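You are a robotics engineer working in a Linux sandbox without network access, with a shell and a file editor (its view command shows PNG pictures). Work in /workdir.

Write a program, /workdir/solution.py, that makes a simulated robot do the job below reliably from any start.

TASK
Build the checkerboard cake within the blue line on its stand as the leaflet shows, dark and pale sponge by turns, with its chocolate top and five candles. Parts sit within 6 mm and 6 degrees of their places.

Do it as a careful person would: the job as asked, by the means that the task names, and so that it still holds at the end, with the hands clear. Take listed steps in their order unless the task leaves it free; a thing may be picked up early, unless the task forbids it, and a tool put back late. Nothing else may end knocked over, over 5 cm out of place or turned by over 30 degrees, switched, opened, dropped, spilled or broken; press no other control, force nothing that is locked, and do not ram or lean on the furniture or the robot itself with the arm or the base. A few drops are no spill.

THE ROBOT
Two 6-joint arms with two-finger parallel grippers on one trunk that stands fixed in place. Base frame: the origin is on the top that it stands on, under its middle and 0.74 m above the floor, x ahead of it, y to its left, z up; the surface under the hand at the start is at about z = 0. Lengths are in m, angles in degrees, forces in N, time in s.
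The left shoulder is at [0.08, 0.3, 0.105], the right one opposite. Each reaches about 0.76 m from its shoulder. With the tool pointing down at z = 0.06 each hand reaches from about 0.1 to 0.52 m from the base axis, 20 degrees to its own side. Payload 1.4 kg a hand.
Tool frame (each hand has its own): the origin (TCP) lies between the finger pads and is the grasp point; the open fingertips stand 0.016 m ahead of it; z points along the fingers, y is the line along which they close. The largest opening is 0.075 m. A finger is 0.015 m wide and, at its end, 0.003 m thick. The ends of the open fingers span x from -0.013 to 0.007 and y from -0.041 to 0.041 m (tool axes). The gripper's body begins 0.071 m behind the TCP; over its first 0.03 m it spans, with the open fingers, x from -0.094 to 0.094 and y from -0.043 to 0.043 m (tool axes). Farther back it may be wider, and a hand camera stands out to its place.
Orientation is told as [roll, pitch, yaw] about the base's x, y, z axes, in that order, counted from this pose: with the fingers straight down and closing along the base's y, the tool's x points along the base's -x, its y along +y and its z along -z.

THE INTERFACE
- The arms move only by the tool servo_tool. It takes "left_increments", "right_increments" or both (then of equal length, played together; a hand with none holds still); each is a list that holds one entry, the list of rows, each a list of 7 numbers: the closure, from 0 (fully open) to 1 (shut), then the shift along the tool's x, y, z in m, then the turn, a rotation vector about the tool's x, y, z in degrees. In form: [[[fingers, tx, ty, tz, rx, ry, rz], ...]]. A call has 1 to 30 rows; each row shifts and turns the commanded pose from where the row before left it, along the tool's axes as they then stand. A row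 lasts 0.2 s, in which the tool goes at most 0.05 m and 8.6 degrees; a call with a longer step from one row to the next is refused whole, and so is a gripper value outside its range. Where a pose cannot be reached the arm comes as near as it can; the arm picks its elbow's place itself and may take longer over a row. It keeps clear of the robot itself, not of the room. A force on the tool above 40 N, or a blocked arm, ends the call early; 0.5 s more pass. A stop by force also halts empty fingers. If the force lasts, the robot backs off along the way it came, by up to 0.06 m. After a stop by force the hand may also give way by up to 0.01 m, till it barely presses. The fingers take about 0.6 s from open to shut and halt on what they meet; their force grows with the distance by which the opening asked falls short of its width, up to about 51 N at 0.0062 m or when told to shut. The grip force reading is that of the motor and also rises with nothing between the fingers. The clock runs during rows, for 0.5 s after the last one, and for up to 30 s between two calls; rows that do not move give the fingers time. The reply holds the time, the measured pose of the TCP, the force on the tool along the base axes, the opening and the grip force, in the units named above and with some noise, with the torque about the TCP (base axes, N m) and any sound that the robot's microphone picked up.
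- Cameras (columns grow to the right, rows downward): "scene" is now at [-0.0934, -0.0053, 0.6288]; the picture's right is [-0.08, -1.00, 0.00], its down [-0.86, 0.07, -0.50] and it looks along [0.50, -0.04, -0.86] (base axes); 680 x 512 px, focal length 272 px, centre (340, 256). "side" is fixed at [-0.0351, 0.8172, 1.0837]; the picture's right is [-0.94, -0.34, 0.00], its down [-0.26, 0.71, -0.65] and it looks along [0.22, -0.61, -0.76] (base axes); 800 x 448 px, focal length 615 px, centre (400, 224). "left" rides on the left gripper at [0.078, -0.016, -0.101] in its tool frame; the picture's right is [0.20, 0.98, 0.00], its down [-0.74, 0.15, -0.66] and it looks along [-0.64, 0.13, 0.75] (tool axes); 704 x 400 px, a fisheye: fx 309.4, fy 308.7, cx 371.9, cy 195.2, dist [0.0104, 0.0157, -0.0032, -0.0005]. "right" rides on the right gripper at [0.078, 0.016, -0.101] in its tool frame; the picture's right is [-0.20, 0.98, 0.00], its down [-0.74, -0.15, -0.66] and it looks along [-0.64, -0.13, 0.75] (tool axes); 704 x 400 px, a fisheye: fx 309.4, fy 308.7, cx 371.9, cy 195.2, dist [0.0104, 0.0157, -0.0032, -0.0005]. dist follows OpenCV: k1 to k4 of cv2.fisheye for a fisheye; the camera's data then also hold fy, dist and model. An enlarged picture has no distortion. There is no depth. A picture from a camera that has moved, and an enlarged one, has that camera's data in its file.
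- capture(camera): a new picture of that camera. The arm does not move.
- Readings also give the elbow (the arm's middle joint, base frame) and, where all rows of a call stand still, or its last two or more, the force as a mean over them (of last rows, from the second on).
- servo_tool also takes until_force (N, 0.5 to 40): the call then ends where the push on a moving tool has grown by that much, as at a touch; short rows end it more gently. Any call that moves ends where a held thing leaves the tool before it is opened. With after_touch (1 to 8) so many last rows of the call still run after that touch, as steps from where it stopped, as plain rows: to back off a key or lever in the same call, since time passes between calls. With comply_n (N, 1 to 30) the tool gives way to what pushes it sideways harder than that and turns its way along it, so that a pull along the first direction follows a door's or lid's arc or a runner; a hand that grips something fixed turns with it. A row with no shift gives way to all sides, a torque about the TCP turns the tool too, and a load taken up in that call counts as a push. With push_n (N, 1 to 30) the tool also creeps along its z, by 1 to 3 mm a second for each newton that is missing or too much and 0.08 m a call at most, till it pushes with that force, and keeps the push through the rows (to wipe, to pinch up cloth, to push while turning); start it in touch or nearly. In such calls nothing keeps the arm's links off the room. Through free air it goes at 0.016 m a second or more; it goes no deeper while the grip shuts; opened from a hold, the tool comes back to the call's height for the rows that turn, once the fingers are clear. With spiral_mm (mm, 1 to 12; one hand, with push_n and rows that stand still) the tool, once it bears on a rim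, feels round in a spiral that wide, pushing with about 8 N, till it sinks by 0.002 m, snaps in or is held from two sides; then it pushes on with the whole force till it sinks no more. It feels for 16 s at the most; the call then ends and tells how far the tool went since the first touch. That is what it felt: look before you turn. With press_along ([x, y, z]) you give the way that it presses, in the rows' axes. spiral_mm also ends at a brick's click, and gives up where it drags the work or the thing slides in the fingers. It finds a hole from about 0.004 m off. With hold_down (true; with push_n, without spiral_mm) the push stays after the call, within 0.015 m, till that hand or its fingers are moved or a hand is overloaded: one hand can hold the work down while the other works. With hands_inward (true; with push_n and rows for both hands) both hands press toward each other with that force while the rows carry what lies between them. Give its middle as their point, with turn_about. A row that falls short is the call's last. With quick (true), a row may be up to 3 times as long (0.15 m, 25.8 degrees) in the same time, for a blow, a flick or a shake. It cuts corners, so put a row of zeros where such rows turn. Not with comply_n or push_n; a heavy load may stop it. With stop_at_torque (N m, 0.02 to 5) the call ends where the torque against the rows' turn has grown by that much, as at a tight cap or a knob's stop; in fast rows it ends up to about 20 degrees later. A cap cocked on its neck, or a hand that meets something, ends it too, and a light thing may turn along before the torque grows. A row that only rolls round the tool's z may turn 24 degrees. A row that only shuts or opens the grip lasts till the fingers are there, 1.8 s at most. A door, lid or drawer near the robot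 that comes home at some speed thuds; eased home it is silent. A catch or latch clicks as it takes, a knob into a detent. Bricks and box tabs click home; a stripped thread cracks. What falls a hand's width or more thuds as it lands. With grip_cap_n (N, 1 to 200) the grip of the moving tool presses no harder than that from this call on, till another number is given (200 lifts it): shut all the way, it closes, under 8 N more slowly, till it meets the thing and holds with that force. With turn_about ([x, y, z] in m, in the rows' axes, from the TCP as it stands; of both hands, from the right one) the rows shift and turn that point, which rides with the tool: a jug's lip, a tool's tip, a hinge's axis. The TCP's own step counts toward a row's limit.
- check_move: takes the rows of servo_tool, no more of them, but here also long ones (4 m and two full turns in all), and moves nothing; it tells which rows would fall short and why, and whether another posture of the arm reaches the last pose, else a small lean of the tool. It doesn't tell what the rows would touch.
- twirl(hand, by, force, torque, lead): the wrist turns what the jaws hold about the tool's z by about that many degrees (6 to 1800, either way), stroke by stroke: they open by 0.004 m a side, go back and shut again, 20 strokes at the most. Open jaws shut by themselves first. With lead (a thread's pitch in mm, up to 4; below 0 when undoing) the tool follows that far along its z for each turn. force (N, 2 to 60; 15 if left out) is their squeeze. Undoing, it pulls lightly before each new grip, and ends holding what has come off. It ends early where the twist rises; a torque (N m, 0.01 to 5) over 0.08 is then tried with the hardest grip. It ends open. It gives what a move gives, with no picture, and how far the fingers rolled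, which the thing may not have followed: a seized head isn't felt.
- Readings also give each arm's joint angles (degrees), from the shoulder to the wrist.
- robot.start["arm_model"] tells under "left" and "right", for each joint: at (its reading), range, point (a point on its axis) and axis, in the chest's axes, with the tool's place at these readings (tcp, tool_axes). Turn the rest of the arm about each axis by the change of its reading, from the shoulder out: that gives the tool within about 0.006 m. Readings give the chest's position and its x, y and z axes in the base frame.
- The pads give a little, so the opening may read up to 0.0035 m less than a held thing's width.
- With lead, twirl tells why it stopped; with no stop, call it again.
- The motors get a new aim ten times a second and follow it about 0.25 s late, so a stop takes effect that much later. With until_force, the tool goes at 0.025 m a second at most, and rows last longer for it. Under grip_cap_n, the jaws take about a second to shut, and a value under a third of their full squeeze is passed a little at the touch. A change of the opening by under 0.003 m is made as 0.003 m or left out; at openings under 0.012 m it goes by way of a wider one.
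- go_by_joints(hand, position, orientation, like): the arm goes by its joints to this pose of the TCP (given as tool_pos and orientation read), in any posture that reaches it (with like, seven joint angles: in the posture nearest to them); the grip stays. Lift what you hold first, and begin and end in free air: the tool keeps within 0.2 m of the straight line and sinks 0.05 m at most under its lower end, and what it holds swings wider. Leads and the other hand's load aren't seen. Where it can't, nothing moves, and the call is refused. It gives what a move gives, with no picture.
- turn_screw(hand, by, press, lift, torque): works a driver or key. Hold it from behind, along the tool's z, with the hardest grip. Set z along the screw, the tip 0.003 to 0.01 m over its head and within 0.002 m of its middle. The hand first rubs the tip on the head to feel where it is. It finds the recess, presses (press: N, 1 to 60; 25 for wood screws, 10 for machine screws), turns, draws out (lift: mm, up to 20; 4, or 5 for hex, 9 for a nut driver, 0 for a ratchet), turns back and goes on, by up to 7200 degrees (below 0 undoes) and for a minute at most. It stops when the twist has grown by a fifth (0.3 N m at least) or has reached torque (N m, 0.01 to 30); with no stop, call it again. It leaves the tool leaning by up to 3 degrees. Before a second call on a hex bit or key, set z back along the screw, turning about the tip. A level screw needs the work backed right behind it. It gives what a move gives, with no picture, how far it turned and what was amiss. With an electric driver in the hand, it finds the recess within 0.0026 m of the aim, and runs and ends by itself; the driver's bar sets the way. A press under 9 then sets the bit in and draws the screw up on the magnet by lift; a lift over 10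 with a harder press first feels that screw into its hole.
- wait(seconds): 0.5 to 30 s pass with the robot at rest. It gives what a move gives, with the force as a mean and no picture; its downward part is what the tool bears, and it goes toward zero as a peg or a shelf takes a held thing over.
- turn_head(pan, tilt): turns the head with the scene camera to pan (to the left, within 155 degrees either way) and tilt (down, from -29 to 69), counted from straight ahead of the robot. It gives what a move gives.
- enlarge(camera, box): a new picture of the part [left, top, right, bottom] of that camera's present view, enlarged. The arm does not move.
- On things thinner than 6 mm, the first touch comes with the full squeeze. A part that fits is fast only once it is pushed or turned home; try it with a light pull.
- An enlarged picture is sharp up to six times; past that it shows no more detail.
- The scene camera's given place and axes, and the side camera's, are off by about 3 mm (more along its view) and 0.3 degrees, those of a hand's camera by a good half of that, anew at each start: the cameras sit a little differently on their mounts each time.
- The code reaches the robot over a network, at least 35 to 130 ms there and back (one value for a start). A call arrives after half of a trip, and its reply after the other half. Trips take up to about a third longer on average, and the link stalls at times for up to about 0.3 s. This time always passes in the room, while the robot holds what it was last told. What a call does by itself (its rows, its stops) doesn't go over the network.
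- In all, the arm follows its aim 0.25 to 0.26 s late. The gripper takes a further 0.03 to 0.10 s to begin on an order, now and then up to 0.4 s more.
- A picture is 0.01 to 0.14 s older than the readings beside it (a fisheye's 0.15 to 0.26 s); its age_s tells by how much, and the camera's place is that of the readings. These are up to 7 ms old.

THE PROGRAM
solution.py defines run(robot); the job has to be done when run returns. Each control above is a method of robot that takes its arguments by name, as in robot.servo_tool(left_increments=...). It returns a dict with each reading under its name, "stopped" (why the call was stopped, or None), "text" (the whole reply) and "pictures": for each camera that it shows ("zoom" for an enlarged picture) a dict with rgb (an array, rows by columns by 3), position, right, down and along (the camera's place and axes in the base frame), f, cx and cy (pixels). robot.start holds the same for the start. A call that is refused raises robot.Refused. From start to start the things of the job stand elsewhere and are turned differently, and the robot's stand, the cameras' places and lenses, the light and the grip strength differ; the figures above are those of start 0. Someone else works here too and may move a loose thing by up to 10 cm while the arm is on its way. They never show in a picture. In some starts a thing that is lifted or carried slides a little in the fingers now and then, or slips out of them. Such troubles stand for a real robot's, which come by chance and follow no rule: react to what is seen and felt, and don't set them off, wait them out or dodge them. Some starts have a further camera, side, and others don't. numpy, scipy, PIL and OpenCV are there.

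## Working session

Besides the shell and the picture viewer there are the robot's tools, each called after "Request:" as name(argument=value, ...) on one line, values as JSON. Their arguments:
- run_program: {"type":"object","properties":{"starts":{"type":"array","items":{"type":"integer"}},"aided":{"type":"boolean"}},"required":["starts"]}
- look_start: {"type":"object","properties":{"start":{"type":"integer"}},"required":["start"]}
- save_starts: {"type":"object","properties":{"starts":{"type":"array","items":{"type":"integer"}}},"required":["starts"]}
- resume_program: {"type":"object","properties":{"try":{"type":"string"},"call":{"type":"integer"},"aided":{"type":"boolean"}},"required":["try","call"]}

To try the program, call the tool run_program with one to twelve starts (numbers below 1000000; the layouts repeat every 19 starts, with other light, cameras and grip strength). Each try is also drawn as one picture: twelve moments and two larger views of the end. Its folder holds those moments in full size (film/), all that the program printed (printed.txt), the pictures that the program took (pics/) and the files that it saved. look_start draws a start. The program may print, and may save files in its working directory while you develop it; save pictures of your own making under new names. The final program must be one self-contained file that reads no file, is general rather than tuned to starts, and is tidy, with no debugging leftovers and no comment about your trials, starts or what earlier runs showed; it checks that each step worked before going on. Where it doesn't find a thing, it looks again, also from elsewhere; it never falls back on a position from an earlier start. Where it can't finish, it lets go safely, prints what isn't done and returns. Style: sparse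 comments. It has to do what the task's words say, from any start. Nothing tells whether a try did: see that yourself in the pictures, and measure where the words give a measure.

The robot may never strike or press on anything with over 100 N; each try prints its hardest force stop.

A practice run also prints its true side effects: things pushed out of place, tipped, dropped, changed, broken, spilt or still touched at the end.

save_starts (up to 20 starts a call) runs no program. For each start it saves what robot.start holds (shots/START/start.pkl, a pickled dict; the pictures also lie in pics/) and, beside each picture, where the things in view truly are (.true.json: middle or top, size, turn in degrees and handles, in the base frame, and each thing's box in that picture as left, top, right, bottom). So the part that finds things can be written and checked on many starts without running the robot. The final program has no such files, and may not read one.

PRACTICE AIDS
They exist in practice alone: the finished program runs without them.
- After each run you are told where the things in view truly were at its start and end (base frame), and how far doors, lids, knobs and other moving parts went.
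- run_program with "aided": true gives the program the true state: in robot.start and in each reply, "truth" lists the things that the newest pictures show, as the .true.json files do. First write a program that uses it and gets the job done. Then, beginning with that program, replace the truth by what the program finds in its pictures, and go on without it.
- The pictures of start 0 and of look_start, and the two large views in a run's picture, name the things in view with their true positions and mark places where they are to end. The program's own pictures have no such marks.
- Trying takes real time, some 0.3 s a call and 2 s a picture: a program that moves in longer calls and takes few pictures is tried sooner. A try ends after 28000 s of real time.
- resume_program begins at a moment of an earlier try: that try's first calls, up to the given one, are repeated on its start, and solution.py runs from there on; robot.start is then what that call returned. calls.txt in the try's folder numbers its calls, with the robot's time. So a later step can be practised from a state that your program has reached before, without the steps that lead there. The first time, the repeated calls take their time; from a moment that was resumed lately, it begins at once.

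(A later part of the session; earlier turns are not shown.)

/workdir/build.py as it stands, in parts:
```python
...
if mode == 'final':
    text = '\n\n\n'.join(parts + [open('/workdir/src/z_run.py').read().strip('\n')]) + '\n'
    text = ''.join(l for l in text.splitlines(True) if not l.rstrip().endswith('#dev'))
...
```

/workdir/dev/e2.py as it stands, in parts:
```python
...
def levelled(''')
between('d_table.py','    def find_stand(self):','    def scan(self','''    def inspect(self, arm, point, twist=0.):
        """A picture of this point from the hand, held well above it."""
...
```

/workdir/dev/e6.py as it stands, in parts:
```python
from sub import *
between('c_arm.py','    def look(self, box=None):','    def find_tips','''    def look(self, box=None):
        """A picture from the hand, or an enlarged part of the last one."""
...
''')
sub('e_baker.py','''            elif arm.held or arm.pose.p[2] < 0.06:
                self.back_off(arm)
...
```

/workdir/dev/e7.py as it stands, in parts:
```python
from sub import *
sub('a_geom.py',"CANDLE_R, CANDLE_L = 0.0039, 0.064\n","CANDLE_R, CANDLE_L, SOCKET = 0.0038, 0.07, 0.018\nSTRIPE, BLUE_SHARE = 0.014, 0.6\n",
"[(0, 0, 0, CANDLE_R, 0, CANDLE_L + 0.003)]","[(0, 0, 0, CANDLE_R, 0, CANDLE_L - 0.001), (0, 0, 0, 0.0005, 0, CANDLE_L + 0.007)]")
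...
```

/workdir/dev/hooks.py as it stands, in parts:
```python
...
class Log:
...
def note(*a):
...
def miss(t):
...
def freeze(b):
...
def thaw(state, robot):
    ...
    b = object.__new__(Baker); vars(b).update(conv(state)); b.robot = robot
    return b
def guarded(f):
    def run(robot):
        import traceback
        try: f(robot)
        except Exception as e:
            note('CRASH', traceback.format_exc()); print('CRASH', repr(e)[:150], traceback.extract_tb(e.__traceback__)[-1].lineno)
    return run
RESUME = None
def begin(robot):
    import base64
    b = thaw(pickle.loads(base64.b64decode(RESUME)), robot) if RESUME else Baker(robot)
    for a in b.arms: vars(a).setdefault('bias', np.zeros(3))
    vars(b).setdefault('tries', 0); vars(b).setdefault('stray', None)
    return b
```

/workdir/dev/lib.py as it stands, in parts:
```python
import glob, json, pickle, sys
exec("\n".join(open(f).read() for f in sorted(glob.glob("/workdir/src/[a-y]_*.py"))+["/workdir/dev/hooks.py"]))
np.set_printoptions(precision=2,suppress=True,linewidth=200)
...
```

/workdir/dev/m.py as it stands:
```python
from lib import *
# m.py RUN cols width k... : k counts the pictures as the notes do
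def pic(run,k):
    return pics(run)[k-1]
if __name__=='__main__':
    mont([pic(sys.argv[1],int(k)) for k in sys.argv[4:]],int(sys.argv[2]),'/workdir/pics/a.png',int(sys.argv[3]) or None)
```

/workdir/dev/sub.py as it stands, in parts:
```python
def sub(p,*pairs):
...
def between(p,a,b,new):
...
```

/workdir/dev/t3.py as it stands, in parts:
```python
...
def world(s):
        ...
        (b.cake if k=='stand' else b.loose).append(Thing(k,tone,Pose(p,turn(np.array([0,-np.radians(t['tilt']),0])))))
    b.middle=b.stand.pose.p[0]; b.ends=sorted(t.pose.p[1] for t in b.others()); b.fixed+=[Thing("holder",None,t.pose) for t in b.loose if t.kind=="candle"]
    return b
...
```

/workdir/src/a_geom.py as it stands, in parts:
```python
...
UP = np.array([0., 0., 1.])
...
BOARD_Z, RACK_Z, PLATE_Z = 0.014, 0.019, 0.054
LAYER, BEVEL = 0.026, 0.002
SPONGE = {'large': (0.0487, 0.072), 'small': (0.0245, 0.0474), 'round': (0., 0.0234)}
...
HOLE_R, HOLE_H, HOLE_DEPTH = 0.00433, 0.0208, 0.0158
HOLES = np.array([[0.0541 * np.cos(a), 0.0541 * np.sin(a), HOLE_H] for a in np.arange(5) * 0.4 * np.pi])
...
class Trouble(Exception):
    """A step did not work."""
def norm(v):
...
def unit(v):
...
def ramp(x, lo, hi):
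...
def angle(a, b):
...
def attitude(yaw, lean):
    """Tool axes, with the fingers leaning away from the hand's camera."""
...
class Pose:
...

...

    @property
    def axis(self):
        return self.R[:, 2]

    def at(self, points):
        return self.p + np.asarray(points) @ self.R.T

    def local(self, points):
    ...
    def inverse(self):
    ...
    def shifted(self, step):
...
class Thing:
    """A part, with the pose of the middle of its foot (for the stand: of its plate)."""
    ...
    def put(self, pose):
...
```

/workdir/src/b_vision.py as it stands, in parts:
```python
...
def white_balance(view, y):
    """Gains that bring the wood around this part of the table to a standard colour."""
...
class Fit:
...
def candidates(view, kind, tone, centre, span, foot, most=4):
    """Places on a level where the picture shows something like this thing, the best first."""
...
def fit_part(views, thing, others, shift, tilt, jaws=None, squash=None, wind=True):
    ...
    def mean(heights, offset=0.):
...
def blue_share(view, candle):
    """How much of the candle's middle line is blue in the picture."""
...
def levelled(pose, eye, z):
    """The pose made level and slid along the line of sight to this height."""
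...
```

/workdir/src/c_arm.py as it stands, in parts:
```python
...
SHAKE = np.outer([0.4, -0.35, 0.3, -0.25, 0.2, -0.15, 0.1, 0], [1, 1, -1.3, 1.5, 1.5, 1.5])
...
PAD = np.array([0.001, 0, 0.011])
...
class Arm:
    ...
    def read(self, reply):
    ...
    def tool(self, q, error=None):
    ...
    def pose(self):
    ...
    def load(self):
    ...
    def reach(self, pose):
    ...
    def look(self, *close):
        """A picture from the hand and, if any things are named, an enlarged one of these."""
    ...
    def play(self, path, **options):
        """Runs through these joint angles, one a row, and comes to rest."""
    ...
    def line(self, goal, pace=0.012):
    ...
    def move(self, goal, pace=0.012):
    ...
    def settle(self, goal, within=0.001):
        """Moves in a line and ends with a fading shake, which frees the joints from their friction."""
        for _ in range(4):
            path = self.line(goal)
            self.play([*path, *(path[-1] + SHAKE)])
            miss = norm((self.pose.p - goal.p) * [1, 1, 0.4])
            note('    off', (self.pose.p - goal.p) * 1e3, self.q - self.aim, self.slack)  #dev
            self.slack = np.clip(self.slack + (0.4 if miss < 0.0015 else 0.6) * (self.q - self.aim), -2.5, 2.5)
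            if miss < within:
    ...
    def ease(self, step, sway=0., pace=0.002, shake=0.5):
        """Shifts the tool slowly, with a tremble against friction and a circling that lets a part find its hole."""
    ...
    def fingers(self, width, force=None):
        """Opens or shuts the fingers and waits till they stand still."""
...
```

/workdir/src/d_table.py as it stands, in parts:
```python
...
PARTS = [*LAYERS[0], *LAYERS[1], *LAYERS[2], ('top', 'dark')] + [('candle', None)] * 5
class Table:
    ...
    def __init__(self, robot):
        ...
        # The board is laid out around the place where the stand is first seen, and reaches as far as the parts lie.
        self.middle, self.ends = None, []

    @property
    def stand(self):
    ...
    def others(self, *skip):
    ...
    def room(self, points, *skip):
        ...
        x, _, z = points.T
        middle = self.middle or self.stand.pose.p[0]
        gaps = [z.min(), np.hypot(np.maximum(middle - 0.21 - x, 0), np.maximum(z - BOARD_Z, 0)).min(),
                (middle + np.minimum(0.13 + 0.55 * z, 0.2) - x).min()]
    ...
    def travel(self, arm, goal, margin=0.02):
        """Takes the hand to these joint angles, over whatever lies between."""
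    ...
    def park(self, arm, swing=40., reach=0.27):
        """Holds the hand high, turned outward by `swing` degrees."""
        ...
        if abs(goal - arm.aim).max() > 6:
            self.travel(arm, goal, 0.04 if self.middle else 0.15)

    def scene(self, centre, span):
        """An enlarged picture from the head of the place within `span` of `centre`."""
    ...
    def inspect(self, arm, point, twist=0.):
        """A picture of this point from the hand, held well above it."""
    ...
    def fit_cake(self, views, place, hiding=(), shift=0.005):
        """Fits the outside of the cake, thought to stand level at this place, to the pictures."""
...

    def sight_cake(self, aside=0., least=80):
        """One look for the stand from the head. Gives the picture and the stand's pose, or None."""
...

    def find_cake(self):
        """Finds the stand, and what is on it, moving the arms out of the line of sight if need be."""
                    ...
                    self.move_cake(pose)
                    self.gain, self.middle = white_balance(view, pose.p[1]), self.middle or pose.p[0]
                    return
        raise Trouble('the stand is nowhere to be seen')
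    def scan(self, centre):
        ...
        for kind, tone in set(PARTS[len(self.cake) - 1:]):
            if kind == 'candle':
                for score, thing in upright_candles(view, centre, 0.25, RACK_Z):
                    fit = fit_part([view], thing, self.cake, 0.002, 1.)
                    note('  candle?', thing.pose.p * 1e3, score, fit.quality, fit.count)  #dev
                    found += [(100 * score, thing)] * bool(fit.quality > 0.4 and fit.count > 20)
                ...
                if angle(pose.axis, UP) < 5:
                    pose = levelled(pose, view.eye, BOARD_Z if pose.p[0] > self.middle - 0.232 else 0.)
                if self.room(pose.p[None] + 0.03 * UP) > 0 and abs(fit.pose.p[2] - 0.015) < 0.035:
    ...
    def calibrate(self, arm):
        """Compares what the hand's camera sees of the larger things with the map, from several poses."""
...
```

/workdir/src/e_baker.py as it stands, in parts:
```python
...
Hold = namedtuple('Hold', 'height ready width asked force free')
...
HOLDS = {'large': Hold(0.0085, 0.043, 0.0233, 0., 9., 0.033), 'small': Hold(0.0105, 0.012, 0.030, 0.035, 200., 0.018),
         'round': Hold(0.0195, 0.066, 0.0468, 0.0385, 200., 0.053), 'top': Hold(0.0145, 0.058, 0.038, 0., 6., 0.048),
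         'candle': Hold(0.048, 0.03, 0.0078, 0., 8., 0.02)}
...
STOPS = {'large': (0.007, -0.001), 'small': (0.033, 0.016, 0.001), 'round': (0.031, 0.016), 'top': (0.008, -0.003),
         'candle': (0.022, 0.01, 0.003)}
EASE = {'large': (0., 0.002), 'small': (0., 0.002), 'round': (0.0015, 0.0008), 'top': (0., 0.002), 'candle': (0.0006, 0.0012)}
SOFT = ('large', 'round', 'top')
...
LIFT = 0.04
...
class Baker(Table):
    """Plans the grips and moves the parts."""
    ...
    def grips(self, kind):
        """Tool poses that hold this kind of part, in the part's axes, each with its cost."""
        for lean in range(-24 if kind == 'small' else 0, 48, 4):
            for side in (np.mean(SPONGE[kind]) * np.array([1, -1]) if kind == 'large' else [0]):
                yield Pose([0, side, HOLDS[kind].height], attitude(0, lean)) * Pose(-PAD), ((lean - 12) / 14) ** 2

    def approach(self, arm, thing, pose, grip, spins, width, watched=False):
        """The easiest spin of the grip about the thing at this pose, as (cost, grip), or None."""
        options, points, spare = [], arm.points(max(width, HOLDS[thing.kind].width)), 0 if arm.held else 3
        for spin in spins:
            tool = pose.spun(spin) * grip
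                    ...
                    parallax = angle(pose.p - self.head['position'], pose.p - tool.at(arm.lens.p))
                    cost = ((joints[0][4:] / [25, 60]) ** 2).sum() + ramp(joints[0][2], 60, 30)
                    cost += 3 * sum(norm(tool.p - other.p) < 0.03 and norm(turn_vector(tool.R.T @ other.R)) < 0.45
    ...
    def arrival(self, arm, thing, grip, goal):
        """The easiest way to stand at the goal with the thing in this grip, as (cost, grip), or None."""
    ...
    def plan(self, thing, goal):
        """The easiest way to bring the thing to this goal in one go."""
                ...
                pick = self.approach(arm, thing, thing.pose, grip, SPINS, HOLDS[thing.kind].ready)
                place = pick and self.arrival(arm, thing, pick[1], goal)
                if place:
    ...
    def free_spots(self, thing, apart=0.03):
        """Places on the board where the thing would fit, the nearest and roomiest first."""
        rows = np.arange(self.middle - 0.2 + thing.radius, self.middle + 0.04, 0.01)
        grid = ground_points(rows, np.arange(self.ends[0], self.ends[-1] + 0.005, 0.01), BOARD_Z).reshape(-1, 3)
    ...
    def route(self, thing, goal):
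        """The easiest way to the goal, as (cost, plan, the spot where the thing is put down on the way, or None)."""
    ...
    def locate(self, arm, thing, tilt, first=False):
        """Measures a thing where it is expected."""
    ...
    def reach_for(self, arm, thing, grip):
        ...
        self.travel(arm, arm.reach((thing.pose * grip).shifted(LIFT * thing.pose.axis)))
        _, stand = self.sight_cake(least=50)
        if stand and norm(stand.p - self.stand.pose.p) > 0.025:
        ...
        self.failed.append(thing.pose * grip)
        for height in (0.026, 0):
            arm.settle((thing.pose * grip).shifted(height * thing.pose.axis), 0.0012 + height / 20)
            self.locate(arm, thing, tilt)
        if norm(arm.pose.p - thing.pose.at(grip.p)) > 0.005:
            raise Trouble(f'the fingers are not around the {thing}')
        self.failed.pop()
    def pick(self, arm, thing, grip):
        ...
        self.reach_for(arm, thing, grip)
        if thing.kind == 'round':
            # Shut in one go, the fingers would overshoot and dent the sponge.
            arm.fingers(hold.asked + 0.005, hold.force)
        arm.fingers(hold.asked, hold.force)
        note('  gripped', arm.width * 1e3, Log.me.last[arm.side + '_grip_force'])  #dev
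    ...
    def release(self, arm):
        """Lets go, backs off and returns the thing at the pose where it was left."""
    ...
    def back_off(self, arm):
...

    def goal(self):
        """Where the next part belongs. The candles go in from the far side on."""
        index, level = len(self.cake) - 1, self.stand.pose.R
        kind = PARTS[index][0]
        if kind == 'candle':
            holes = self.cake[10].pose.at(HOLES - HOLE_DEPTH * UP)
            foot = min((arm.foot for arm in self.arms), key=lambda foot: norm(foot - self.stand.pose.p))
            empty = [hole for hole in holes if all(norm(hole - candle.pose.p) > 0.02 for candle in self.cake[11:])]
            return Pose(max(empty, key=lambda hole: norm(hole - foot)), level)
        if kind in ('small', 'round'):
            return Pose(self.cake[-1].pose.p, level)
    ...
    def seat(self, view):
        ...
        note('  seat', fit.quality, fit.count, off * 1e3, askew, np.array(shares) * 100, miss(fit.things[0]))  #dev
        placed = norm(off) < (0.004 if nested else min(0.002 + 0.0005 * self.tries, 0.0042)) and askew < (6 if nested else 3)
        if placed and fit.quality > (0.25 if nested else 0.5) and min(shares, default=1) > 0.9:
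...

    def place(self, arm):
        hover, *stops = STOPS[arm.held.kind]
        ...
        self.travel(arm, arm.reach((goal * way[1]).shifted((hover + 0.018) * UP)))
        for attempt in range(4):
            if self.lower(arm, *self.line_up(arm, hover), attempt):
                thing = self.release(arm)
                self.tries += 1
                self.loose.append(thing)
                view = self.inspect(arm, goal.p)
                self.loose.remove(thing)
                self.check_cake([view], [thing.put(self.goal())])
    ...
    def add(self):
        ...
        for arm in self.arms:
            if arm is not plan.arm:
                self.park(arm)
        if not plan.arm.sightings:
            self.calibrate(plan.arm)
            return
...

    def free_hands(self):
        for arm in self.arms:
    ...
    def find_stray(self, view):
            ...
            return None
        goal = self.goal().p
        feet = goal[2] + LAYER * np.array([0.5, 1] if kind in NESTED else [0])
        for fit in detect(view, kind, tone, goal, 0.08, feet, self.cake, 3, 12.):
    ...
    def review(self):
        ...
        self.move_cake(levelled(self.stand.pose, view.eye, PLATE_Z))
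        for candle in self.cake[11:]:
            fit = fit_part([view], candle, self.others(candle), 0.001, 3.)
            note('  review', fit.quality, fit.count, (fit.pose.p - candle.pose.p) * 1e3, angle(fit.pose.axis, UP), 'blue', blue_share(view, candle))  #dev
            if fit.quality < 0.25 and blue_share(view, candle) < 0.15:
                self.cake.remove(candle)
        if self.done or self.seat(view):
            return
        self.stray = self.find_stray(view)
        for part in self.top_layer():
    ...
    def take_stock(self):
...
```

```bash
cd /workdir; cp -r src bak/src_1620; cat dev/sub.py; cat > /tmp/ed40.py <<'E'
from sub import *
A,C,D,E,Z=('a_geom.py','c_arm.py','d_table.py','e_baker.py','z_run.py')
sub(C,
'''        for _ in range(4):
            path = self.line(goal)
            self.play([*path, *(path[-1] + SHAKE)])
''','''        for attempt in range(4):
            path = self.line(goal)
            self.play([*path, *(path[-1] + SHAKE)])
            if attempt and norm(self.pose.p - goal.p) > 0.015:
                self.aim, self.slack = self.q, np.zeros(6)
                raise Trouble(f'the {self.side} hand is held up')
''',
'(self.q - self.aim), -2.5, 2.5)','(self.q - self.aim), -4.5, 4.5)')
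sub(D,
'''        self.middle, self.ends = None, []
''','''        self.home, self.ends = None, []
''',
'''        middle = self.middle or self.stand.pose.p[0]
''','''        middle = (self.home or self.stand.pose).p[0]
''',
'0.04 if self.middle else 0.15','0.04 if self.home else 0.15',
'''                    self.gain, self.middle = white_balance(view, pose.p[1]), self.middle or pose.p[0]
''','''                    self.gain, self.home = white_balance(view, pose.p[1]), self.home or pose
''',
'pose.p[0] > self.middle - 0.232','pose.p[0] > self.home.p[0] - 0.232')
between(D,'    def sight_cake','    def find_cake','''    def sight_cake(self, aside=0., quality=0.4, count=80):
        """One look for the stand from the head. Gives the picture and the stand's pose, or None."""
        centre = np.array([0.38, self.stand.pose.p[1] + aside, PLATE_Z])
        view = self.scene(centre, 0.28)
        places = [self.stand.pose.p] + [p for _, p in candidates(view, 'stand', None, centre, 0.25, PLATE_Z, 3)]
        fit = max((self.fit_cake([view], place, shift=0.015) for place in places),
                  key=lambda fit: fit.quality * (fit.count > count))
        note('  stand', fit.quality, fit.count, fit.pose.p * 1e3, miss(fit.things[0]))  #dev
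        return view, levelled(fit.pose, view.eye, PLATE_Z) if fit.quality > quality and fit.count > count else None

''')
sub(E,
"'round': Hold(0.0195, 0.066, 0.0468, 0.0385, 200., 0.053)","'round': Hold(0.0195, 0.066, 0.0468, 0., 3.5, 0.053)",
"'candle': (0.022, 0.01, 0.003)}","'candle': (0.025, 0.01, 0.003)}",
"'round': (0.0015, 0.0008)","'round': (0.0015, 0.00066)",
'''        for lean in range(-24 if kind == 'small' else 0, 48, 4):
            for side in (np.mean(SPONGE[kind]) * np.array([1, -1]) if kind == 'large' else [0]):
                yield Pose([0, side, HOLDS[kind].height], attitude(0, lean)) * Pose(-PAD), ((lean - 12) / 14) ** 2
''','''        # A round that is jammed askew in its ring can only be taken higher up.
        places = {'large': np.outer([1, -1], [0, np.mean(SPONGE['large']), 0]), 'round': np.outer([0, 0.003], UP)}
        for lean in range(-24 if kind == 'small' else 0, 48, 4):
            for place in places.get(kind, [0 * UP]):
                grip = Pose(place + HOLDS[kind].height * UP, attitude(0, lean)) * Pose(-PAD)
                yield grip, ((lean - 12) / 14) ** 2 + 1000 * place[2]
''',
'''max(width, HOLDS[thing.kind].width)), 0 if arm.held else 3
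''','''max(width, HOLDS[thing.kind].width)), -1 if arm.held else 3
        if thing.kind == 'small':
            points = points[(norm(grip.at(points)[:, :2]) > thing.radius) | (grip.at(points)[:, 2] > LAYER)]
''',
'ramp(joints[0][2], 60, 30)','2 * ramp(joints[0][2], 65, 35)',
'place = pick and self.arrival(arm, thing, pick[1], goal)',
'place = pick and self.arrival(arm, thing, pick[1], goal.shifted(0.008 * unit(goal.p - arm.foot)))',
'np.arange(self.middle - 0.2 + thing.radius, self.middle + 0.04, 0.01)','self.home.p[0] + np.arange(thing.radius - 0.2, 0.04, 0.01)',
'self.sight_cake(least=50)','self.sight_cake(quality=0.6, count=50)',
'''        for height in (0.026, 0):
            arm.settle((thing.pose * grip).shifted(height * thing.pose.axis), 0.0012 + height / 20)
            self.locate(arm, thing, tilt)
        if norm(arm.pose.p - thing.pose.at(grip.p)) > 0.005:
''','''        for height in (0.026, 0, 0):
            arm.settle((thing.pose * grip).shifted(height * thing.pose.axis), 0.0012 + height / 20)
            self.locate(arm, thing, tilt)
            off = norm(arm.pose.p - thing.pose.at(grip.p))
            if off < 0.0025:
                break
        if off > (0.007 if thing.kind == 'small' else 0.005):
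''',
'''        if thing.kind == 'round':
            # Shut in one go, the fingers would overshoot and dent the sponge.
            arm.fingers(hold.asked + 0.005, hold.force)
''','',
'''    def goal(self):
        """Where the next part belongs. The candles go in from the far side on."""
''','''    def sockets(self):
        """The candles' places, the farthest first."""
        ray = min((self.home.p - arm.foot for arm in self.arms), key=norm)
        return [Pose(self.cake[10].pose.at(hole - HOLE_DEPTH * UP), self.stand.pose.R) for hole in HOLES[np.argsort(-HOLES @ ray)]]

    def goal(self):
        """Where the next part belongs."""
''',
'''            holes = self.cake[10].pose.at(HOLES - HOLE_DEPTH * UP)
            foot = min((arm.foot for arm in self.arms), key=lambda foot: norm(foot - self.stand.pose.p))
            empty = [hole for hole in holes if all(norm(hole - candle.pose.p) > 0.02 for candle in self.cake[11:])]
            return Pose(max(empty, key=lambda hole: norm(hole - foot)), level)
''','''            return next(s for s in self.sockets() if all(norm(s.p - candle.pose.p) > 0.02 for candle in self.cake[11:]))
''',
"min(0.002 + 0.0005 * self.tries, 0.0042)","min(0.0024 + 0.0004 * self.tries, 0.0042)",
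'''            if arm is not plan.arm:
                self.park(arm)
''','''            if arm is not plan.arm:
                near = max(p[1] * np.sign(arm.foot[1]) for p in (plan.thing.pose.p, goal.p)) > 0.2
                self.park(arm, 90 if near else 40)
''',
'''        for candle in self.cake[11:]:
            fit = fit_part([view], candle, self.others(candle), 0.001, 3.)
            note('  review', fit.quality, fit.count, (fit.pose.p - candle.pose.p) * 1e3, angle(fit.pose.axis, UP), 'blue', blue_share(view, candle))  #dev
            if fit.quality < 0.25 and blue_share(view, candle) < 0.15:
                self.cake.remove(candle)
        if self.done or self.seat(view):
            return
''','''        if len(self.cake) > 10:
            candles = [Thing('candle', None, socket) for socket in self.sockets()]
            note('  review', [round(float(blue_share(view, c)), 2) for c in candles], self.top_offset * 1e3)  #dev
            self.cake[11:] = [candle for candle in candles if blue_share(view, candle) > 0.25]
            if self.cake[11:] or self.top_offset < 0.005:
                return
            self.cake.pop()
        if self.seat(view):
            return
''',
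'''        if kind == 'candle':
            return None
        goal = self.goal().p
''','''        goal = self.goal().p
''',
'''    @property
    def done(self):
''','''    @property
    def top_offset(self):
        return norm(self.stand.pose.local(self.cake[10].pose.p)[:2])

    @property
    def done(self):
''')
open('../src/z_run.py','w').write('''def run(robot):
    baker, rounds = Baker(robot), []
    while len(rounds) < 30 and rounds.count(len(baker.cake)) < 7:
        try:
            baker.take_stock()
            if baker.done:
                print('The cake is finished.' if baker.top_offset < 0.006 else 'Not done: the top has slid off centre.')
                return
            while not baker.done:
                baker.add()
        except (Trouble, robot.Refused) as trouble:
            print(f'Setback: {trouble}.')
        rounds.append(len(baker.cake))
    try:
        baker.free_hands()
        for arm in baker.arms:
            baker.park(arm)
    except (Trouble, robot.Refused) as trouble:
        print(f'The hands could not be cleared: {trouble}.')
    print('Not done:', ', '.join(str(Thing(*part, None)) for part in PARTS[len(baker.cake) - 1:]) or 'the last check')
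''')
E
cd dev; PYTHONPATH=/workdir/dev python3 /tmp/ed40.py; grep -n "middle" ../src/*.py | grep -v '"""' | cut -c1-150
python3 - <<'E'
import re
s=open('/workdir/dev/hooks.py').read()
s=s.replace("    vars(b).setdefault('tries', 0)","    if 'home' not in vars(b): b.home = Pose([b.middle, b.stand.pose.p[1], PLATE_Z])\n    vars(b).setdefault('tries', 0)")
open('/workdir/dev/hooks.py','w').write(s)
s=open('/workdir/dev/t3.py').read().replace("b.middle=b.stand.pose.p[0]","b.home=b.stand.pose")
open('/workdir/dev/t3.py','w').write(s)
E
(python3 t3.py 0 1 3 4 7 10 11 12 13 18 > /tmp/t3a.txt &  python3 t3.py 2 5 6 8 9 14 15 16 17 > /tmp/t3b.txt; wait); cat /tmp/t3a.txt /tmp/t3b.txt
```

```text
def sub(p,*pairs):
    p='/workdir/src/'+p if '/' not in p else p
    s=open(p).read()
    for a,b in zip(pairs[::2],pairs[1::2]):
        assert s.count(a)==1,(p,s.count(a),a); s=s.replace(a,b)
    open(p,'w').write(s)
def between(p,a,b,new):
    p='/workdir/src/'+p
    s=open(p).read(); i=s.index(a); j=s.index(b,i+1) if b else len(s)
    open(p,'w').write(s[:i]+new+s[j:])
../src/a_geom.py:148:        middle = ((x - o[0]) * dx + (y - o[1]) * dy) / flat
../src/a_geom.py:149:        miss = (o[0] + middle * dx - x) ** 2 + (o[1] + middle * dy - y) ** 2
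../src/a_geom.py:151:        start, end = np.maximum(np.minimum(a, b), middle - outer), np.minimum(np.maximum(a, b), middle + outer)
../src/a_geom.py:152:        start = np.where(abs(start - middle) < inner, middle + inner, start)
../src/d_table.py:31:        middle = (self.home or self.stand.pose).p[0]
../src/d_table.py:32:        gaps = [z.min(), np.hypot(np.maximum(middle - 0.21 - x, 0), np.maximum(z - BOARD_Z, 0)).min(),
../src/d_table.py:33:                (middle + np.minimum(0.13 + 0.55 * z, 0.2) - x).min()]
0 lL2.1/24 sR1.0/12 rR0.2/16 lL1.5/28 sR0.9/16 rR0.4/20 lL2.0/28 sR0.3/20 rR0.7/20 tR1.2/24 cR3.2/36 cR3.2/36 cR1.4/28 cR1.4/28 cR0.8/24 8s
1 lL2.1/24 sR1.0/12 rR0.2/16 lL1.5/28 sL5.0/40 rR0.4/20 lL2.0/28 sR0.3/20 rR0.8/20 tR1.2/24 cR3.2/36 cR3.2/36 cR1.4/28 cR1.4/28 cR0.9/24 8s
3 lL1.9/24 sR1.0/12 rR0.2/16 lL1.2/24 sR0.1/16 rR0.4/20 lL1.7/28 sR0.4/20 rR0.9/24 tR1.1/24 cR3.4/36 cR3.3/36 cR1.4/28 cR1.3/28 cR1.0/24 7s
4 lL2.1/24 sR1.0/12 rR0.2/16 lL1.5/28 sL6.3/44 rR0.4/20 lL2.0/28 sR0.3/20 rR0.8/20 tR1.2/24 cR3.2/36 cR3.2/36 cR1.4/28 cR1.4/28 cR0.9/24 12s
7 lR2.2/24 sR0.0/12 rR0.1/12 lR2.9/32 sR5.1/4 RELAY sR0.0/12 rR0.2/16 lL4.1/12 RELAY lR0.1/16 sR0.3/16 rR0.4/20 tR0.5/20 cR2.4/32 cR2.3/32 cR1.5/28 cR1.5/28 cR1.2/24 21s
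10 lL2.1/24 sR1.0/12 rR0.2/16 lL1.5/28 sL6.3/44 rR0.4/20 lL2.0/28 sR0.3/20 rR0.8/20 tR1.2/24 cR3.2/36 cR3.2/36 cR1.4/28 cR1.4/28 cR0.9/24 12s
11 lL2.1/24 sR1.3/20 rR0.2/16 lL1.5/28 sR1.0/16 rR0.4/20 lL2.0/28 sR1.3/20 rR0.8/20 tR1.2/24 cR3.2/36 cR3.2/36 cR1.4/28 cR1.4/28 cR0.9/24 7s
12 lL2.1/24 sR1.2/12 rR0.2/16 lL1.5/28 sL4.9/40 rR1.0/20 lL2.0/28 sR0.3/20 rR0.8/20 tR1.2/24 cR3.3/36 cR3.2/36 cR1.4/28 cR1.4/28 cR1.0/24 8s
13 lL1.8/20 sR1.0/12 rR0.1/16 lL1.1/24 sL5.1/40 rR0.4/20 lL1.6/28 sR0.4/20 rR0.9/24 tR1.1/24 cR3.3/36 cR3.2/36 cR1.4/28 cR1.3/28 cR0.9/24 7s
18 lL1.7/20 sL1.0/24 rR1.1/16 lL1.0/24 sR0.1/16 rR0.4/20 lL1.5/28 sR0.3/20 rR0.8/24 tR1.1/24 cR3.4/36 cL3.3/36 cR1.4/28 cR1.3/28 cR1.0/24 7s
2 lR1.1/12 sR0.0/12 rR0.2/12 lR0.1/16 sR0.0/12 rR0.2/12 lR2.7/28 sR0.0/12 rR0.3/16 tR0.6/20 cR1.5/28 cR1.9/28 cR2.7/24 cR1.6/24 cR1.8/24 8s
5 lR1.0/12 sR0.0/12 rR0.2/12 lR0.0/12 sR0.0/12 rR0.1/12 lR1.6/28 sR0.0/12 rR0.2/16 tR0.8/20 cR1.6/28 cR2.4/28 cR2.3/24 cR1.5/24 cR1.9/24 8s
6 lR1.0/12 sR0.0/12 rR0.2/12 lR0.0/12 sR0.0/12 rR0.1/12 lR1.6/28 sR0.0/12 rR0.2/16 tR0.8/20 cR1.6/28 cR2.4/28 cR2.3/24 cR1.5/24 cR2.0/24 7s
8 lR1.2/16 sR0.0/12 rR0.1/12 lR0.6/20 sR0.6/12 rR0.1/12 lL4.0/12 RELAY lR0.0/12 sR0.2/12 rR0.6/20 tR0.5/20 cR1.9/28 cR1.4/28 cR1.6/24 cR1.4/24 cR1.6/24 17s
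9 lR2.2/24 sR0.0/12 rR0.1/12 lR2.9/32 sR0.0/12 rR0.3/16 lL4.1/12 RELAY lR0.1/16 sR0.1/16 rR0.4/20 tR0.5/20 cR2.4/32 cR2.3/32 cR1.5/28 cR1.5/28 cR1.2/24 14s
14 lR1.1/12 sR0.0/12 rR0.2/12 lR0.2/16 sR0.2/12 rR0.2/12 lR3.0/32 sR0.5/12 rR0.3/16 tR0.6/20 cR1.6/28 cR1.5/28 cR2.5/28 cR1.6/24 cR1.7/24 7s
15 lR1.0/12 sR0.0/12 rR0.1/12 lR0.0/12 sR0.0/12 rR0.1/12 lR1.6/28 sR0.0/12 rR0.2/16 tR0.8/20 cR1.6/28 cR2.3/28 cR2.3/24 cR1.5/24 cR1.9/24 7s
16 lR1.0/12 sR0.0/12 rR0.2/12 lR0.0/12 sR0.0/12 rR0.2/12 lR1.6/28 sR0.0/12 rR0.2/16 tR0.8/20 cR1.6/28 cR2.4/28 cR2.4/24 cR1.5/24 cR1.9/24 7s
17 lR1.0/12 sR0.0/12 rR0.2/12 lR0.0/12 sR0.1/12 rR0.3/12 lR1.6/28 sR0.0/12 rR0.2/16 tR0.8/20 cR1.6/28 cR2.4/28 cR2.4/24 cR1.5/24 cR1.9/24 7s
```

```bash
cd /workdir; MOST=3 python3 build.py x_full 029_start9 338; sed -n 336,340p runs/029_start9/calls.txt | cut -c1-120
```

```text
[(16, 0), (28, 0), (72, 1), (102, 2), (129, 3), (156, 4), (184, 5), (222, 6), (235, 6), (265, 7), (297, 8), (338, 8), (348, 8), (358, 8)]
x_full 1586 lines
336 618.2 s enlarge
337 621.2 s turn_head
338 621.3 s enlarge
339 627.5 s turn_head
340 627.5 s enlarge
```

```bash
cd /workdir; cat > dev/x_full.py <<'E'
MOST, UNTIL = int('__MOST__'), int('__UNTIL__')
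@guarded
def run(robot):
    robot = Log(robot)
    b = begin(robot); last = []
    for k in range(14):
        try:
            if k or not RESUME: b.take_stock()
            if b.done:
                print('finished', round(b.top_offset * 1e3, 1)); note('END'); return
            while not b.done:
                if len(b.cake) > UNTIL: print('until'); return
                freeze(b); b.add()
        except (Trouble, robot.Refused) as e:
            note('TROUBLE', e); print(len(b.cake) - 1, str(e)[:100])
            last.append((len(b.cake), str(e)))
            if last[-3:] == [last[-1]] * 3 or len(last) >= MOST: break
    print('gave up')
E
sed -i "s/^text = text.replace('__MOST__'.*/text = text.replace('__MOST__', os.environ.get('MOST', '8')).replace('__UNTIL__', os.environ.get('UNTIL', '99'))/" build.py; UNTIL=9 MOST=3 python3 build.py x_full 029_start9 338
```

```text
[(16, 0), (28, 0), (72, 1), (102, 2), (129, 3), (156, 4), (184, 5), (222, 6), (235, 6), (265, 7), (297, 8), (338, 8), (348, 8), (358, 8)]
x_full 1587 lines
```

Request:
resume_program(try="029_start9", call=338, aided=true)

```text
start 9: the program ran to its end; ended at 674 s after 25 calls; force stops 0; side effects: sponge core0 broken; sponge core1 broken; sponge core2 broken; picture: runs/031_start9/film.png
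truly, at the start (base frame, m): cake stand middle [0.417, -0.12, 0.034], turned -90.0 degrees; chocolate sponge round middle [0.312, -0.28, 0.027], turned -90.0 degrees; small vanilla sponge ring middle [0.24, -0.515, 0.027], turned 116.0 degrees; large chocolate sponge ring middle [0.454, 0.24, 0.027], turned -90.0 degrees; vanilla sponge round middle [0.386, -0.297, 0.027], turned -128.0 degrees; small chocolate sponge ring middle [0.277, -0.385, 0.027], turned -90.0 degrees; large vanilla sponge ring middle [0.29, 0.24, 0.027], turned -90.0 degrees; chocolate sponge round middle [0.485, -0.301, 0.027], turned 21.0 degrees; small vanilla sponge ring middle [0.292, 0.08, 0.027], turned -90.0 degrees; large chocolate sponge ring middle [0.452, 0.075, 0.027], turned -90.0 degrees; chocolate cake top middle [0.442, -0.45, 0.026], turned -90.0 degrees; birthday candle middle [0.244, -0.04, 0.054], turned -90.0 degrees; birthday candle middle [0.244, -0.085, 0.054], turned -90.0 degrees; birthday candle middle [0.244, -0.13, 0.054], turned -90.0 degrees; birthday candle middle [0.244, -0.175, 0.054], turned -90.0 degrees; birthday candle middle [0.244, -0.22, 0.054], turned -90.0 degrees
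truly, at the end (base frame, m): cake stand middle [0.417, -0.12, 0.034], turned -90.0 degrees; chocolate sponge round middle [0.418, -0.12, 0.133], turned -62.0 degrees; small vanilla sponge ring middle [0.417, -0.12, 0.067], turned -170.0 degrees; large chocolate sponge ring middle [0.418, -0.12, 0.119], turned -114.0 degrees; vanilla sponge round middle [0.417, -0.119, 0.093], turned -92.0 degrees; small chocolate sponge ring middle [0.417, -0.12, 0.093], turned -41.0 degrees; large vanilla sponge ring middle [0.417, -0.12, 0.093], turned -126.0 degrees; chocolate sponge round middle [0.417, -0.119, 0.067], turned 75.0 degrees; small vanilla sponge ring middle [0.419, -0.12, 0.119], turned -124.0 degrees; large chocolate sponge ring middle [0.417, -0.119, 0.067], turned -93.0 degrees; chocolate cake top middle [0.442, -0.45, 0.026], turned -90.0 degrees; birthday candle middle [0.244, -0.04, 0.054], turned -90.0 degrees; birthday candle middle [0.244, -0.085, 0.054], turned -90.0 degrees; birthday candle middle [0.244, -0.13, 0.054], turned -90.0 degrees; birthday candle middle [0.244, -0.175, 0.054], turned -90.0 degrees; birthday candle middle [0.244, -0.22, 0.054], turned -90.0 degrees
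8 the dark round is not where it was
8 no dark round is within reach
8 no dark round is within reach
gave up
```

```bash
cd /workdir; grep -v "candle?\|survey\|^c[0-9]* p[0-9]*   [a-z]* [a-z]* *[a-z]* \[" runs/031_start9/notes.txt | cut -c1-200 | head -40; cd dev; python3 m.py 031 2 700 1 2 4 5; ls ../runs/031_start9/pics | head
```

```text
c0 p1 [12s cpu 13] PLAN dark round right 9.51 lean 20.0 None
c3 p2   stand 0.8 271.59 [ 413.9 -122.4   58.7] | true [ 417. -120.   34.] t0 miss [-3.1 -2.3  4.7]
c4 p3   locate dark round 0.0 0 [0. 0. 0.] [ -2.  -26.9] [1000. 1000. 1000.] | true [ 418. -120.  133.] t21 miss [ 0.8 -3.1  0.4]
c4 p3 TROUBLE the dark round is not where it was
c7 p4   stand 0.79 276.92 [ 413.7 -122.3   58.8] | true [ 417. -120.   34.] t0 miss [-3.3 -2.3  4.8]
c9 p5   cake 0.88 305.14 [-4.6  0.9  4.7] [-0.1 -0.2] [0.3 0.1 0.3] | true [ 417. -120.   34.] t0 miss [-3.7 -2.2  4.7]
c9 p5   last 0.57 56.0 [ 0. -0.  0.] rel [ 1.7  0.4 52. ] -0.0 [0.1 0.1 0. ] | true [ 419. -120.  119.] t0 miss [-4.1 -2.1  4.7]
c9 p5   seat 0.35 20.31 [ 0.  -0.   8.1] 2.05 [100.   91.9 100. ] | true [ 418. -120.  133.] t21 miss [ 0.5 -2.8 -5.9]
c9 p5   stray? 0.94 34.0 [ 3.1  5.  13.4] 27.15 | true [ 418. -120.  133.] t21 miss [ 3.2 -3.6 -2. ]
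c9 p5   review dark large ring 1.0
c9 p5   review pale small ring 0.99
c15 p8   candle [ 244.  -221.6   19. ] 0.0 | true [ 244. -220.   54.] t0 miss [ 0.  -1.6  0. ]
c15 p8   candle [247.  -44.6  19. ] 0.0 | true [244. -40.  54.] t0 miss [ 3.  -4.6  0. ]
c15 p8   candle [ 244.  -133.1   19. ] 0.0 | true [ 244. -130.   54.] t0 miss [ 0.  -3.1  0. ]
c15 p8   candle [ 245.5 -179.6   19. ] 0.0 | true [ 244. -175.   54.] t0 miss [ 1.5 -4.6  0. ]
c15 p8   candle [245.5 -88.1  19. ] 0.0 | true [244. -85.  54.] t0 miss [ 1.5 -3.1  0. ]
c15 p8 TROUBLE no dark round is within reach
c17 p9   stand 0.79 275.98 [ 413.7 -122.3   58.8] | true [ 417. -120.   34.] t0 miss [-3.3 -2.2  4.8]
c19 p10   cake 0.87 301.69 [-4.6  1.   4.7] [-0.  -0.2] [0.3 0.1 0.3] | true [ 417. -120.   34.] t0 miss [-3.8 -2.1  4.7]
c19 p10   last 0.58 57.0 [-0. -0.  0.] rel [ 1.7  0.4 52. ] -0.0 [0.1 0.1 0. ] | true [ 419. -120.  119.] t0 miss [-4.1 -2.   4.7]
c19 p10   seat 0.35 20.58 [ 0.  -0.   8.2] 1.97 [100.   91.9 100. ] | true [ 418. -120.  133.] t21 miss [ 0.5 -2.7 -5.8]
c19 p10   stray? 0.89 31.88 [ 2.8  4.6 13.5] 25.88 | true [ 418. -120.  133.] t21 miss [ 3.1 -3.7 -1.8]
c19 p10   review dark large ring 1.0
c19 p10   review pale small ring 0.99
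c25 p13   candle [ 244.  -221.5   19. ] 0.0 | true [ 244. -220.   54.] t0 miss [ 0.  -1.5  0. ]
c25 p13   candle [245.5 -44.5  19. ] 0.0 | true [244. -40.  54.] t0 miss [ 1.5 -4.5  0. ]
c25 p13   candle [245.5 -88.   19. ] 0.0 | true [244. -85.  54.] t0 miss [ 1.5 -3.   0. ]
c25 p13   candle [ 245.5 -179.5   19. ] 0.0 | true [ 244. -175.   54.] t0 miss [ 1.5 -4.5  0. ]
c25 p13   candle [ 244. -133.   19.] 0.0 | true [ 244. -130.   54.] t0 miss [ 0. -3.  0.]
c25 p13 TROUBLE no dark round is within reach
384_zoom.json
384_zoom.png
387_zoom.json
387_zoom.png
388_right.json
388_right.png
391_zoom.json
391_zoom.png
393_zoom.json
393_zoom.png
```

View /workdir/pics/a.png

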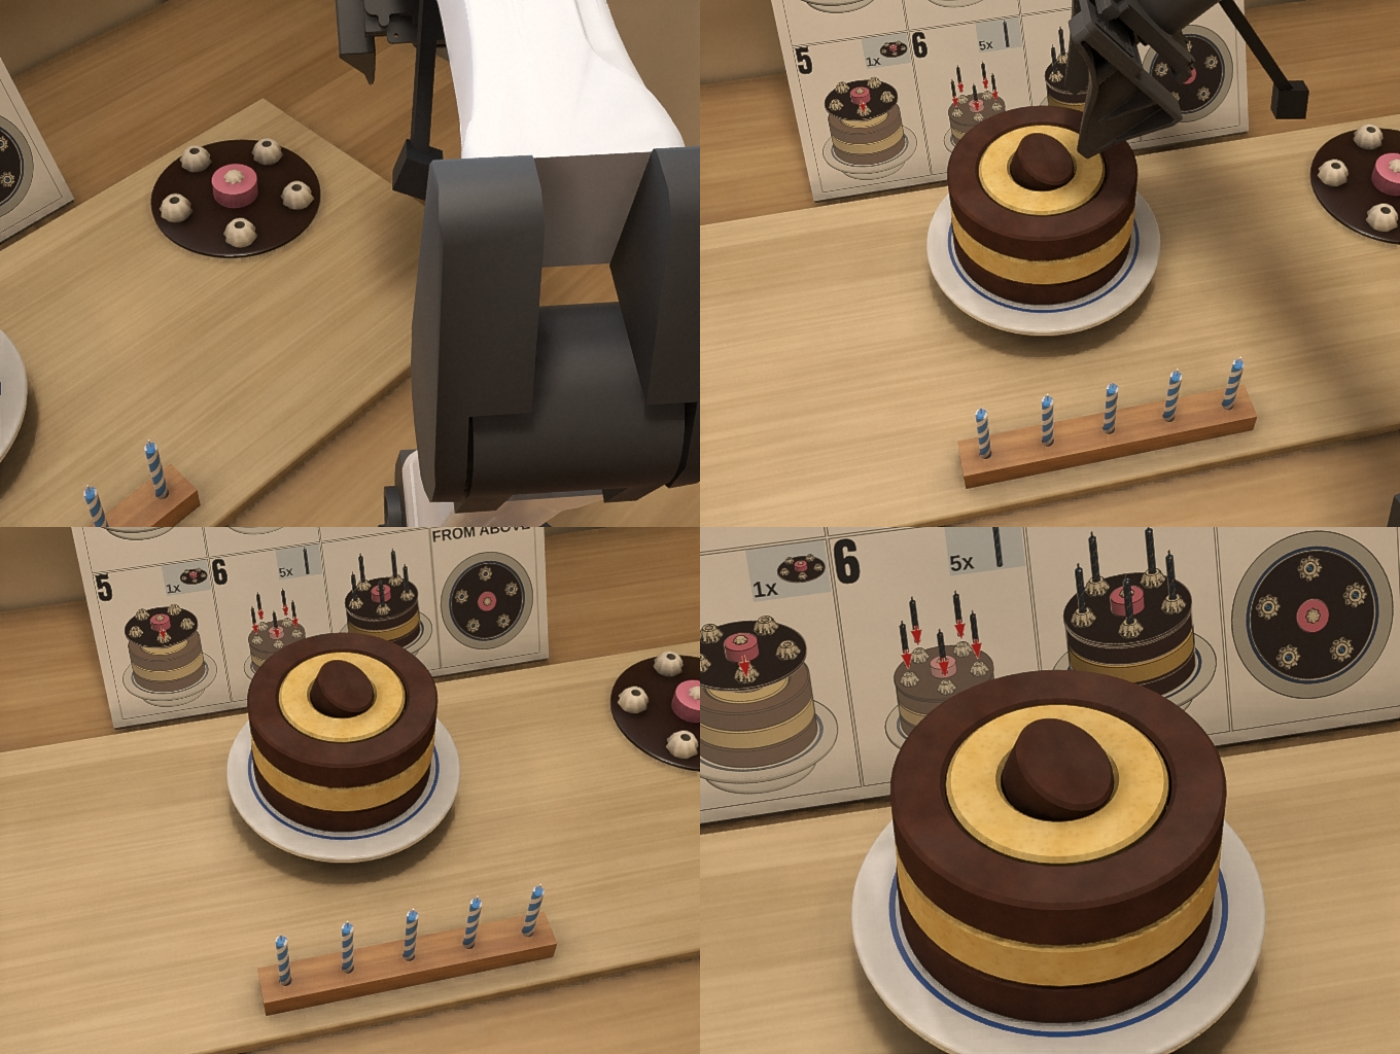

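```bash
cd /workdir; cat > /tmp/ed41.py <<'E'
from sub import *
A,C,D,E,Z=('a_geom.py','c_arm.py','d_table.py','e_baker.py','z_run.py')
between(E,"        # A round that is jammed","    def approach",'''        for lean in range(-24 if kind == 'small' else 0, 48, 4):
            for side in (np.mean(SPONGE[kind]) * np.array([1, -1]) if kind == 'large' else [0]):
                yield Pose([0, side, HOLDS[kind].height], attitude(0, lean)) * Pose(-PAD), ((lean - 12) / 14) ** 2

''')
between(E,"    def place(self, arm):","    def free_hands",'''    def confirm(self, arm, thing):
        """Looks whether the part that the hand has just left lies in its place."""
        self.tries += 1
        self.loose.append(thing)
        view = self.inspect(arm, self.goal().p)
        self.loose.remove(thing)
        self.check_cake([view], [thing.put(self.goal())])
        if not self.seat(view):
            raise Trouble(f'the {thing} has not stayed in its place')

    def place(self, arm):
        hover, *stops = STOPS[arm.held.kind]
        goal = self.goal()
        way = self.arrival(arm, arm.held, arm.held.pose.inverse(), goal.shifted((max(stops[-1], 0) + 0.003) * UP))
        if not way:
            raise Trouble(f'the {arm.held} cannot be put in its place as it is held')
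        self.travel(arm, arm.reach((goal * way[1]).shifted((hover + 0.018) * UP)))
        for attempt in range(4):
            if self.lower(arm, *self.line_up(arm, hover), attempt):
                return self.confirm(arm, self.release(arm))
            lift = hover + 0.004 - self.goal().local(arm.load.pose.p)[2]
            arm.move(arm.tool(arm.aim).shifted(max(lift, 0.005) * UP))
        raise Trouble(f'the {arm.held} does not go down into its place')

    def prepare(self, plan, goal):
        """Gets the other arm out of the way and tells whether the plan stands, which it does not after a calibration."""
        if not plan.arm:
            raise Trouble(f'no {plan.thing} is within reach')
        for arm in self.arms:
            if arm is not plan.arm:
                near = max(p[1] * np.sign(arm.foot[1]) for p in (plan.thing.pose.p, goal.p)) > 0.2
                self.park(arm, 90 if near else 40)
        if plan.arm.sightings:
            return True
        self.calibrate(plan.arm)
        return False

    def jammed(self, thing):
        aside = norm(self.goal().local(thing.pose.at(LAYER / 2 * UP))[:2])
        return thing.kind in ('small', 'round') and aside < 0.008 and angle(thing.pose.axis, UP) > 6

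    def nudge(self, thing):
        """Presses lightly on the high edge of a part that is jammed askew in its ring, so that it drops in."""
        shift = (0.009 - thing.radius) * unit(thing.pose.axis * [1, 1, 0]) + 0.02 * UP
        mark = Thing('round', thing.tone, self.goal().shifted(shift))
        self.loose.remove(thing)
        plan = self.plan(mark, mark.pose)
        self.loose.append(thing)
        note('PLAN nudge', plan.cost, shift * 1e3)  #dev
        if self.prepare(plan, mark.pose):
            arm, plan.arm.closure = plan.arm, 1.
            self.travel(arm, arm.reach((mark.pose * plan.grip).shifted(LIFT * UP)))
            self.check_cake(arm.look(), [thing])
            arm.settle((self.goal() * Pose(shift) * plan.grip).shifted(0.026 * UP), 0.002)
            arm.ease(-0.026 * UP)
            self.back_off(arm)
            self.loose.remove(thing)
            self.stray = None
            self.confirm(arm, thing)

    def add(self):
        """Fetches the next part and puts it in its place, or on a spot from where it can be put there."""
        if self.stray and self.jammed(self.stray) and self.tries < 4:
            return self.nudge(self.stray)
        part = Thing(*PARTS[len(self.cake) - 1], self.goal())
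        goal = part.pose.shifted(max(STOPS[part.kind][-1], 0) * UP)
        things = [self.stray] if self.stray else [thing for thing in self.loose if str(thing) == str(part)]
        if not things:
            raise Trouble(f'no {part} is to be seen')
        cost, plan, spot = min((self.route(thing, goal) for thing in things), key=lambda route: route[0])
        note('PLAN', plan.thing, plan.arm and plan.arm.side, cost, 'lean', plan.arm and angle(plan.grip.axis, -UP), spot and spot.p)  #dev
        if self.prepare(plan, goal):
            self.pick(plan.arm, plan.thing, plan.grip)
            if spot:
                self.set_down(plan.arm, [spot])
            else:
                self.place(plan.arm)

''')
E
cd dev; PYTHONPATH=/workdir/dev python3 /tmp/ed41.py; cd ..; UNTIL=9 MOST=3 python3 build.py x_full 029_start9 338
```

```text
[(16, 0), (28, 0), (72, 1), (102, 2), (129, 3), (156, 4), (184, 5), (222, 6), (235, 6), (265, 7), (297, 8), (338, 8), (348, 8), (358, 8)]
x_full 1617 lines
```

Request:
resume_program(try="029_start9", call=338, aided=true)

```text
start 9: the program ran to its end; ended at 621 s after 0 calls; force stops 0; side effects: sponge core0 broken; sponge core1 broken; sponge core2 broken; picture: runs/032_start9/film.png
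truly, at the start (base frame, m): cake stand middle [0.417, -0.12, 0.034], turned -90.0 degrees; chocolate sponge round middle [0.312, -0.28, 0.027], turned -90.0 degrees; small vanilla sponge ring middle [0.24, -0.515, 0.027], turned 116.0 degrees; large chocolate sponge ring middle [0.454, 0.24, 0.027], turned -90.0 degrees; vanilla sponge round middle [0.386, -0.297, 0.027], turned -128.0 degrees; small chocolate sponge ring middle [0.277, -0.385, 0.027], turned -90.0 degrees; large vanilla sponge ring middle [0.29, 0.24, 0.027], turned -90.0 degrees; chocolate sponge round middle [0.485, -0.301, 0.027], turned 21.0 degrees; small vanilla sponge ring middle [0.292, 0.08, 0.027], turned -90.0 degrees; large chocolate sponge ring middle [0.452, 0.075, 0.027], turned -90.0 degrees; chocolate cake top middle [0.442, -0.45, 0.026], turned -90.0 degrees; birthday candle middle [0.244, -0.04, 0.054], turned -90.0 degrees; birthday candle middle [0.244, -0.085, 0.054], turned -90.0 degrees; birthday candle middle [0.244, -0.13, 0.054], turned -90.0 degrees; birthday candle middle [0.244, -0.175, 0.054], turned -90.0 degrees; birthday candle middle [0.244, -0.22, 0.054], turned -90.0 degrees
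truly, at the end (base frame, m): cake stand middle [0.417, -0.12, 0.034], turned -90.0 degrees; chocolate sponge round middle [0.418, -0.12, 0.133], turned -62.0 degrees; large chocolate sponge ring middle [0.418, -0.12, 0.119], turned -114.0 degrees; large vanilla sponge ring middle [0.417, -0.12, 0.093], turned -126.0 degrees; small vanilla sponge ring middle [0.419, -0.12, 0.119], turned -124.0 degrees; large chocolate sponge ring middle [0.417, -0.119, 0.067], turned -93.0 degrees; chocolate cake top middle [0.442, -0.45, 0.026], turned -90.0 degrees; birthday candle middle [0.244, -0.04, 0.054], turned -90.0 degrees; birthday candle middle [0.244, -0.085, 0.054], turned -90.0 degrees; birthday candle middle [0.244, -0.13, 0.054], turned -90.0 degrees; birthday candle middle [0.244, -0.175, 0.054], turned -90.0 degrees; birthday candle middle [0.244, -0.22, 0.054], turned -90.0 degrees; folded red t-shirt middle [0.229, 0.755, 0.031], turned -89.0 degrees; folded blue t-shirt middle [0.232, 0.759, 0.01], turned -91.0 degrees; birch pastry board middle [0.372, -0.12, 0.017], turned -90.0 degrees
CRASH ValueError('list.remove(x): x not in list') 1415
```

```bash
cd /workdir; python3 - <<'E'
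s=open('/workdir/dev/hooks.py').read()
s=s.replace("    return b\n","    return b\n")
s=s.replace("vars(b).setdefault('stray', None)\n","vars(b).setdefault('stray', None)\n    if b.stray: b.stray = min(b.loose, key=lambda t: norm(t.pose.p - b.stray.pose.p))\n")
open('/workdir/dev/hooks.py','w').write(s)
E
UNTIL=9 MOST=3 python3 build.py x_full 029_start9 338
```

```text
[(16, 0), (28, 0), (72, 1), (102, 2), (129, 3), (156, 4), (184, 5), (222, 6), (235, 6), (265, 7), (297, 8), (338, 8), (348, 8), (358, 8)]
x_full 1618 lines
```

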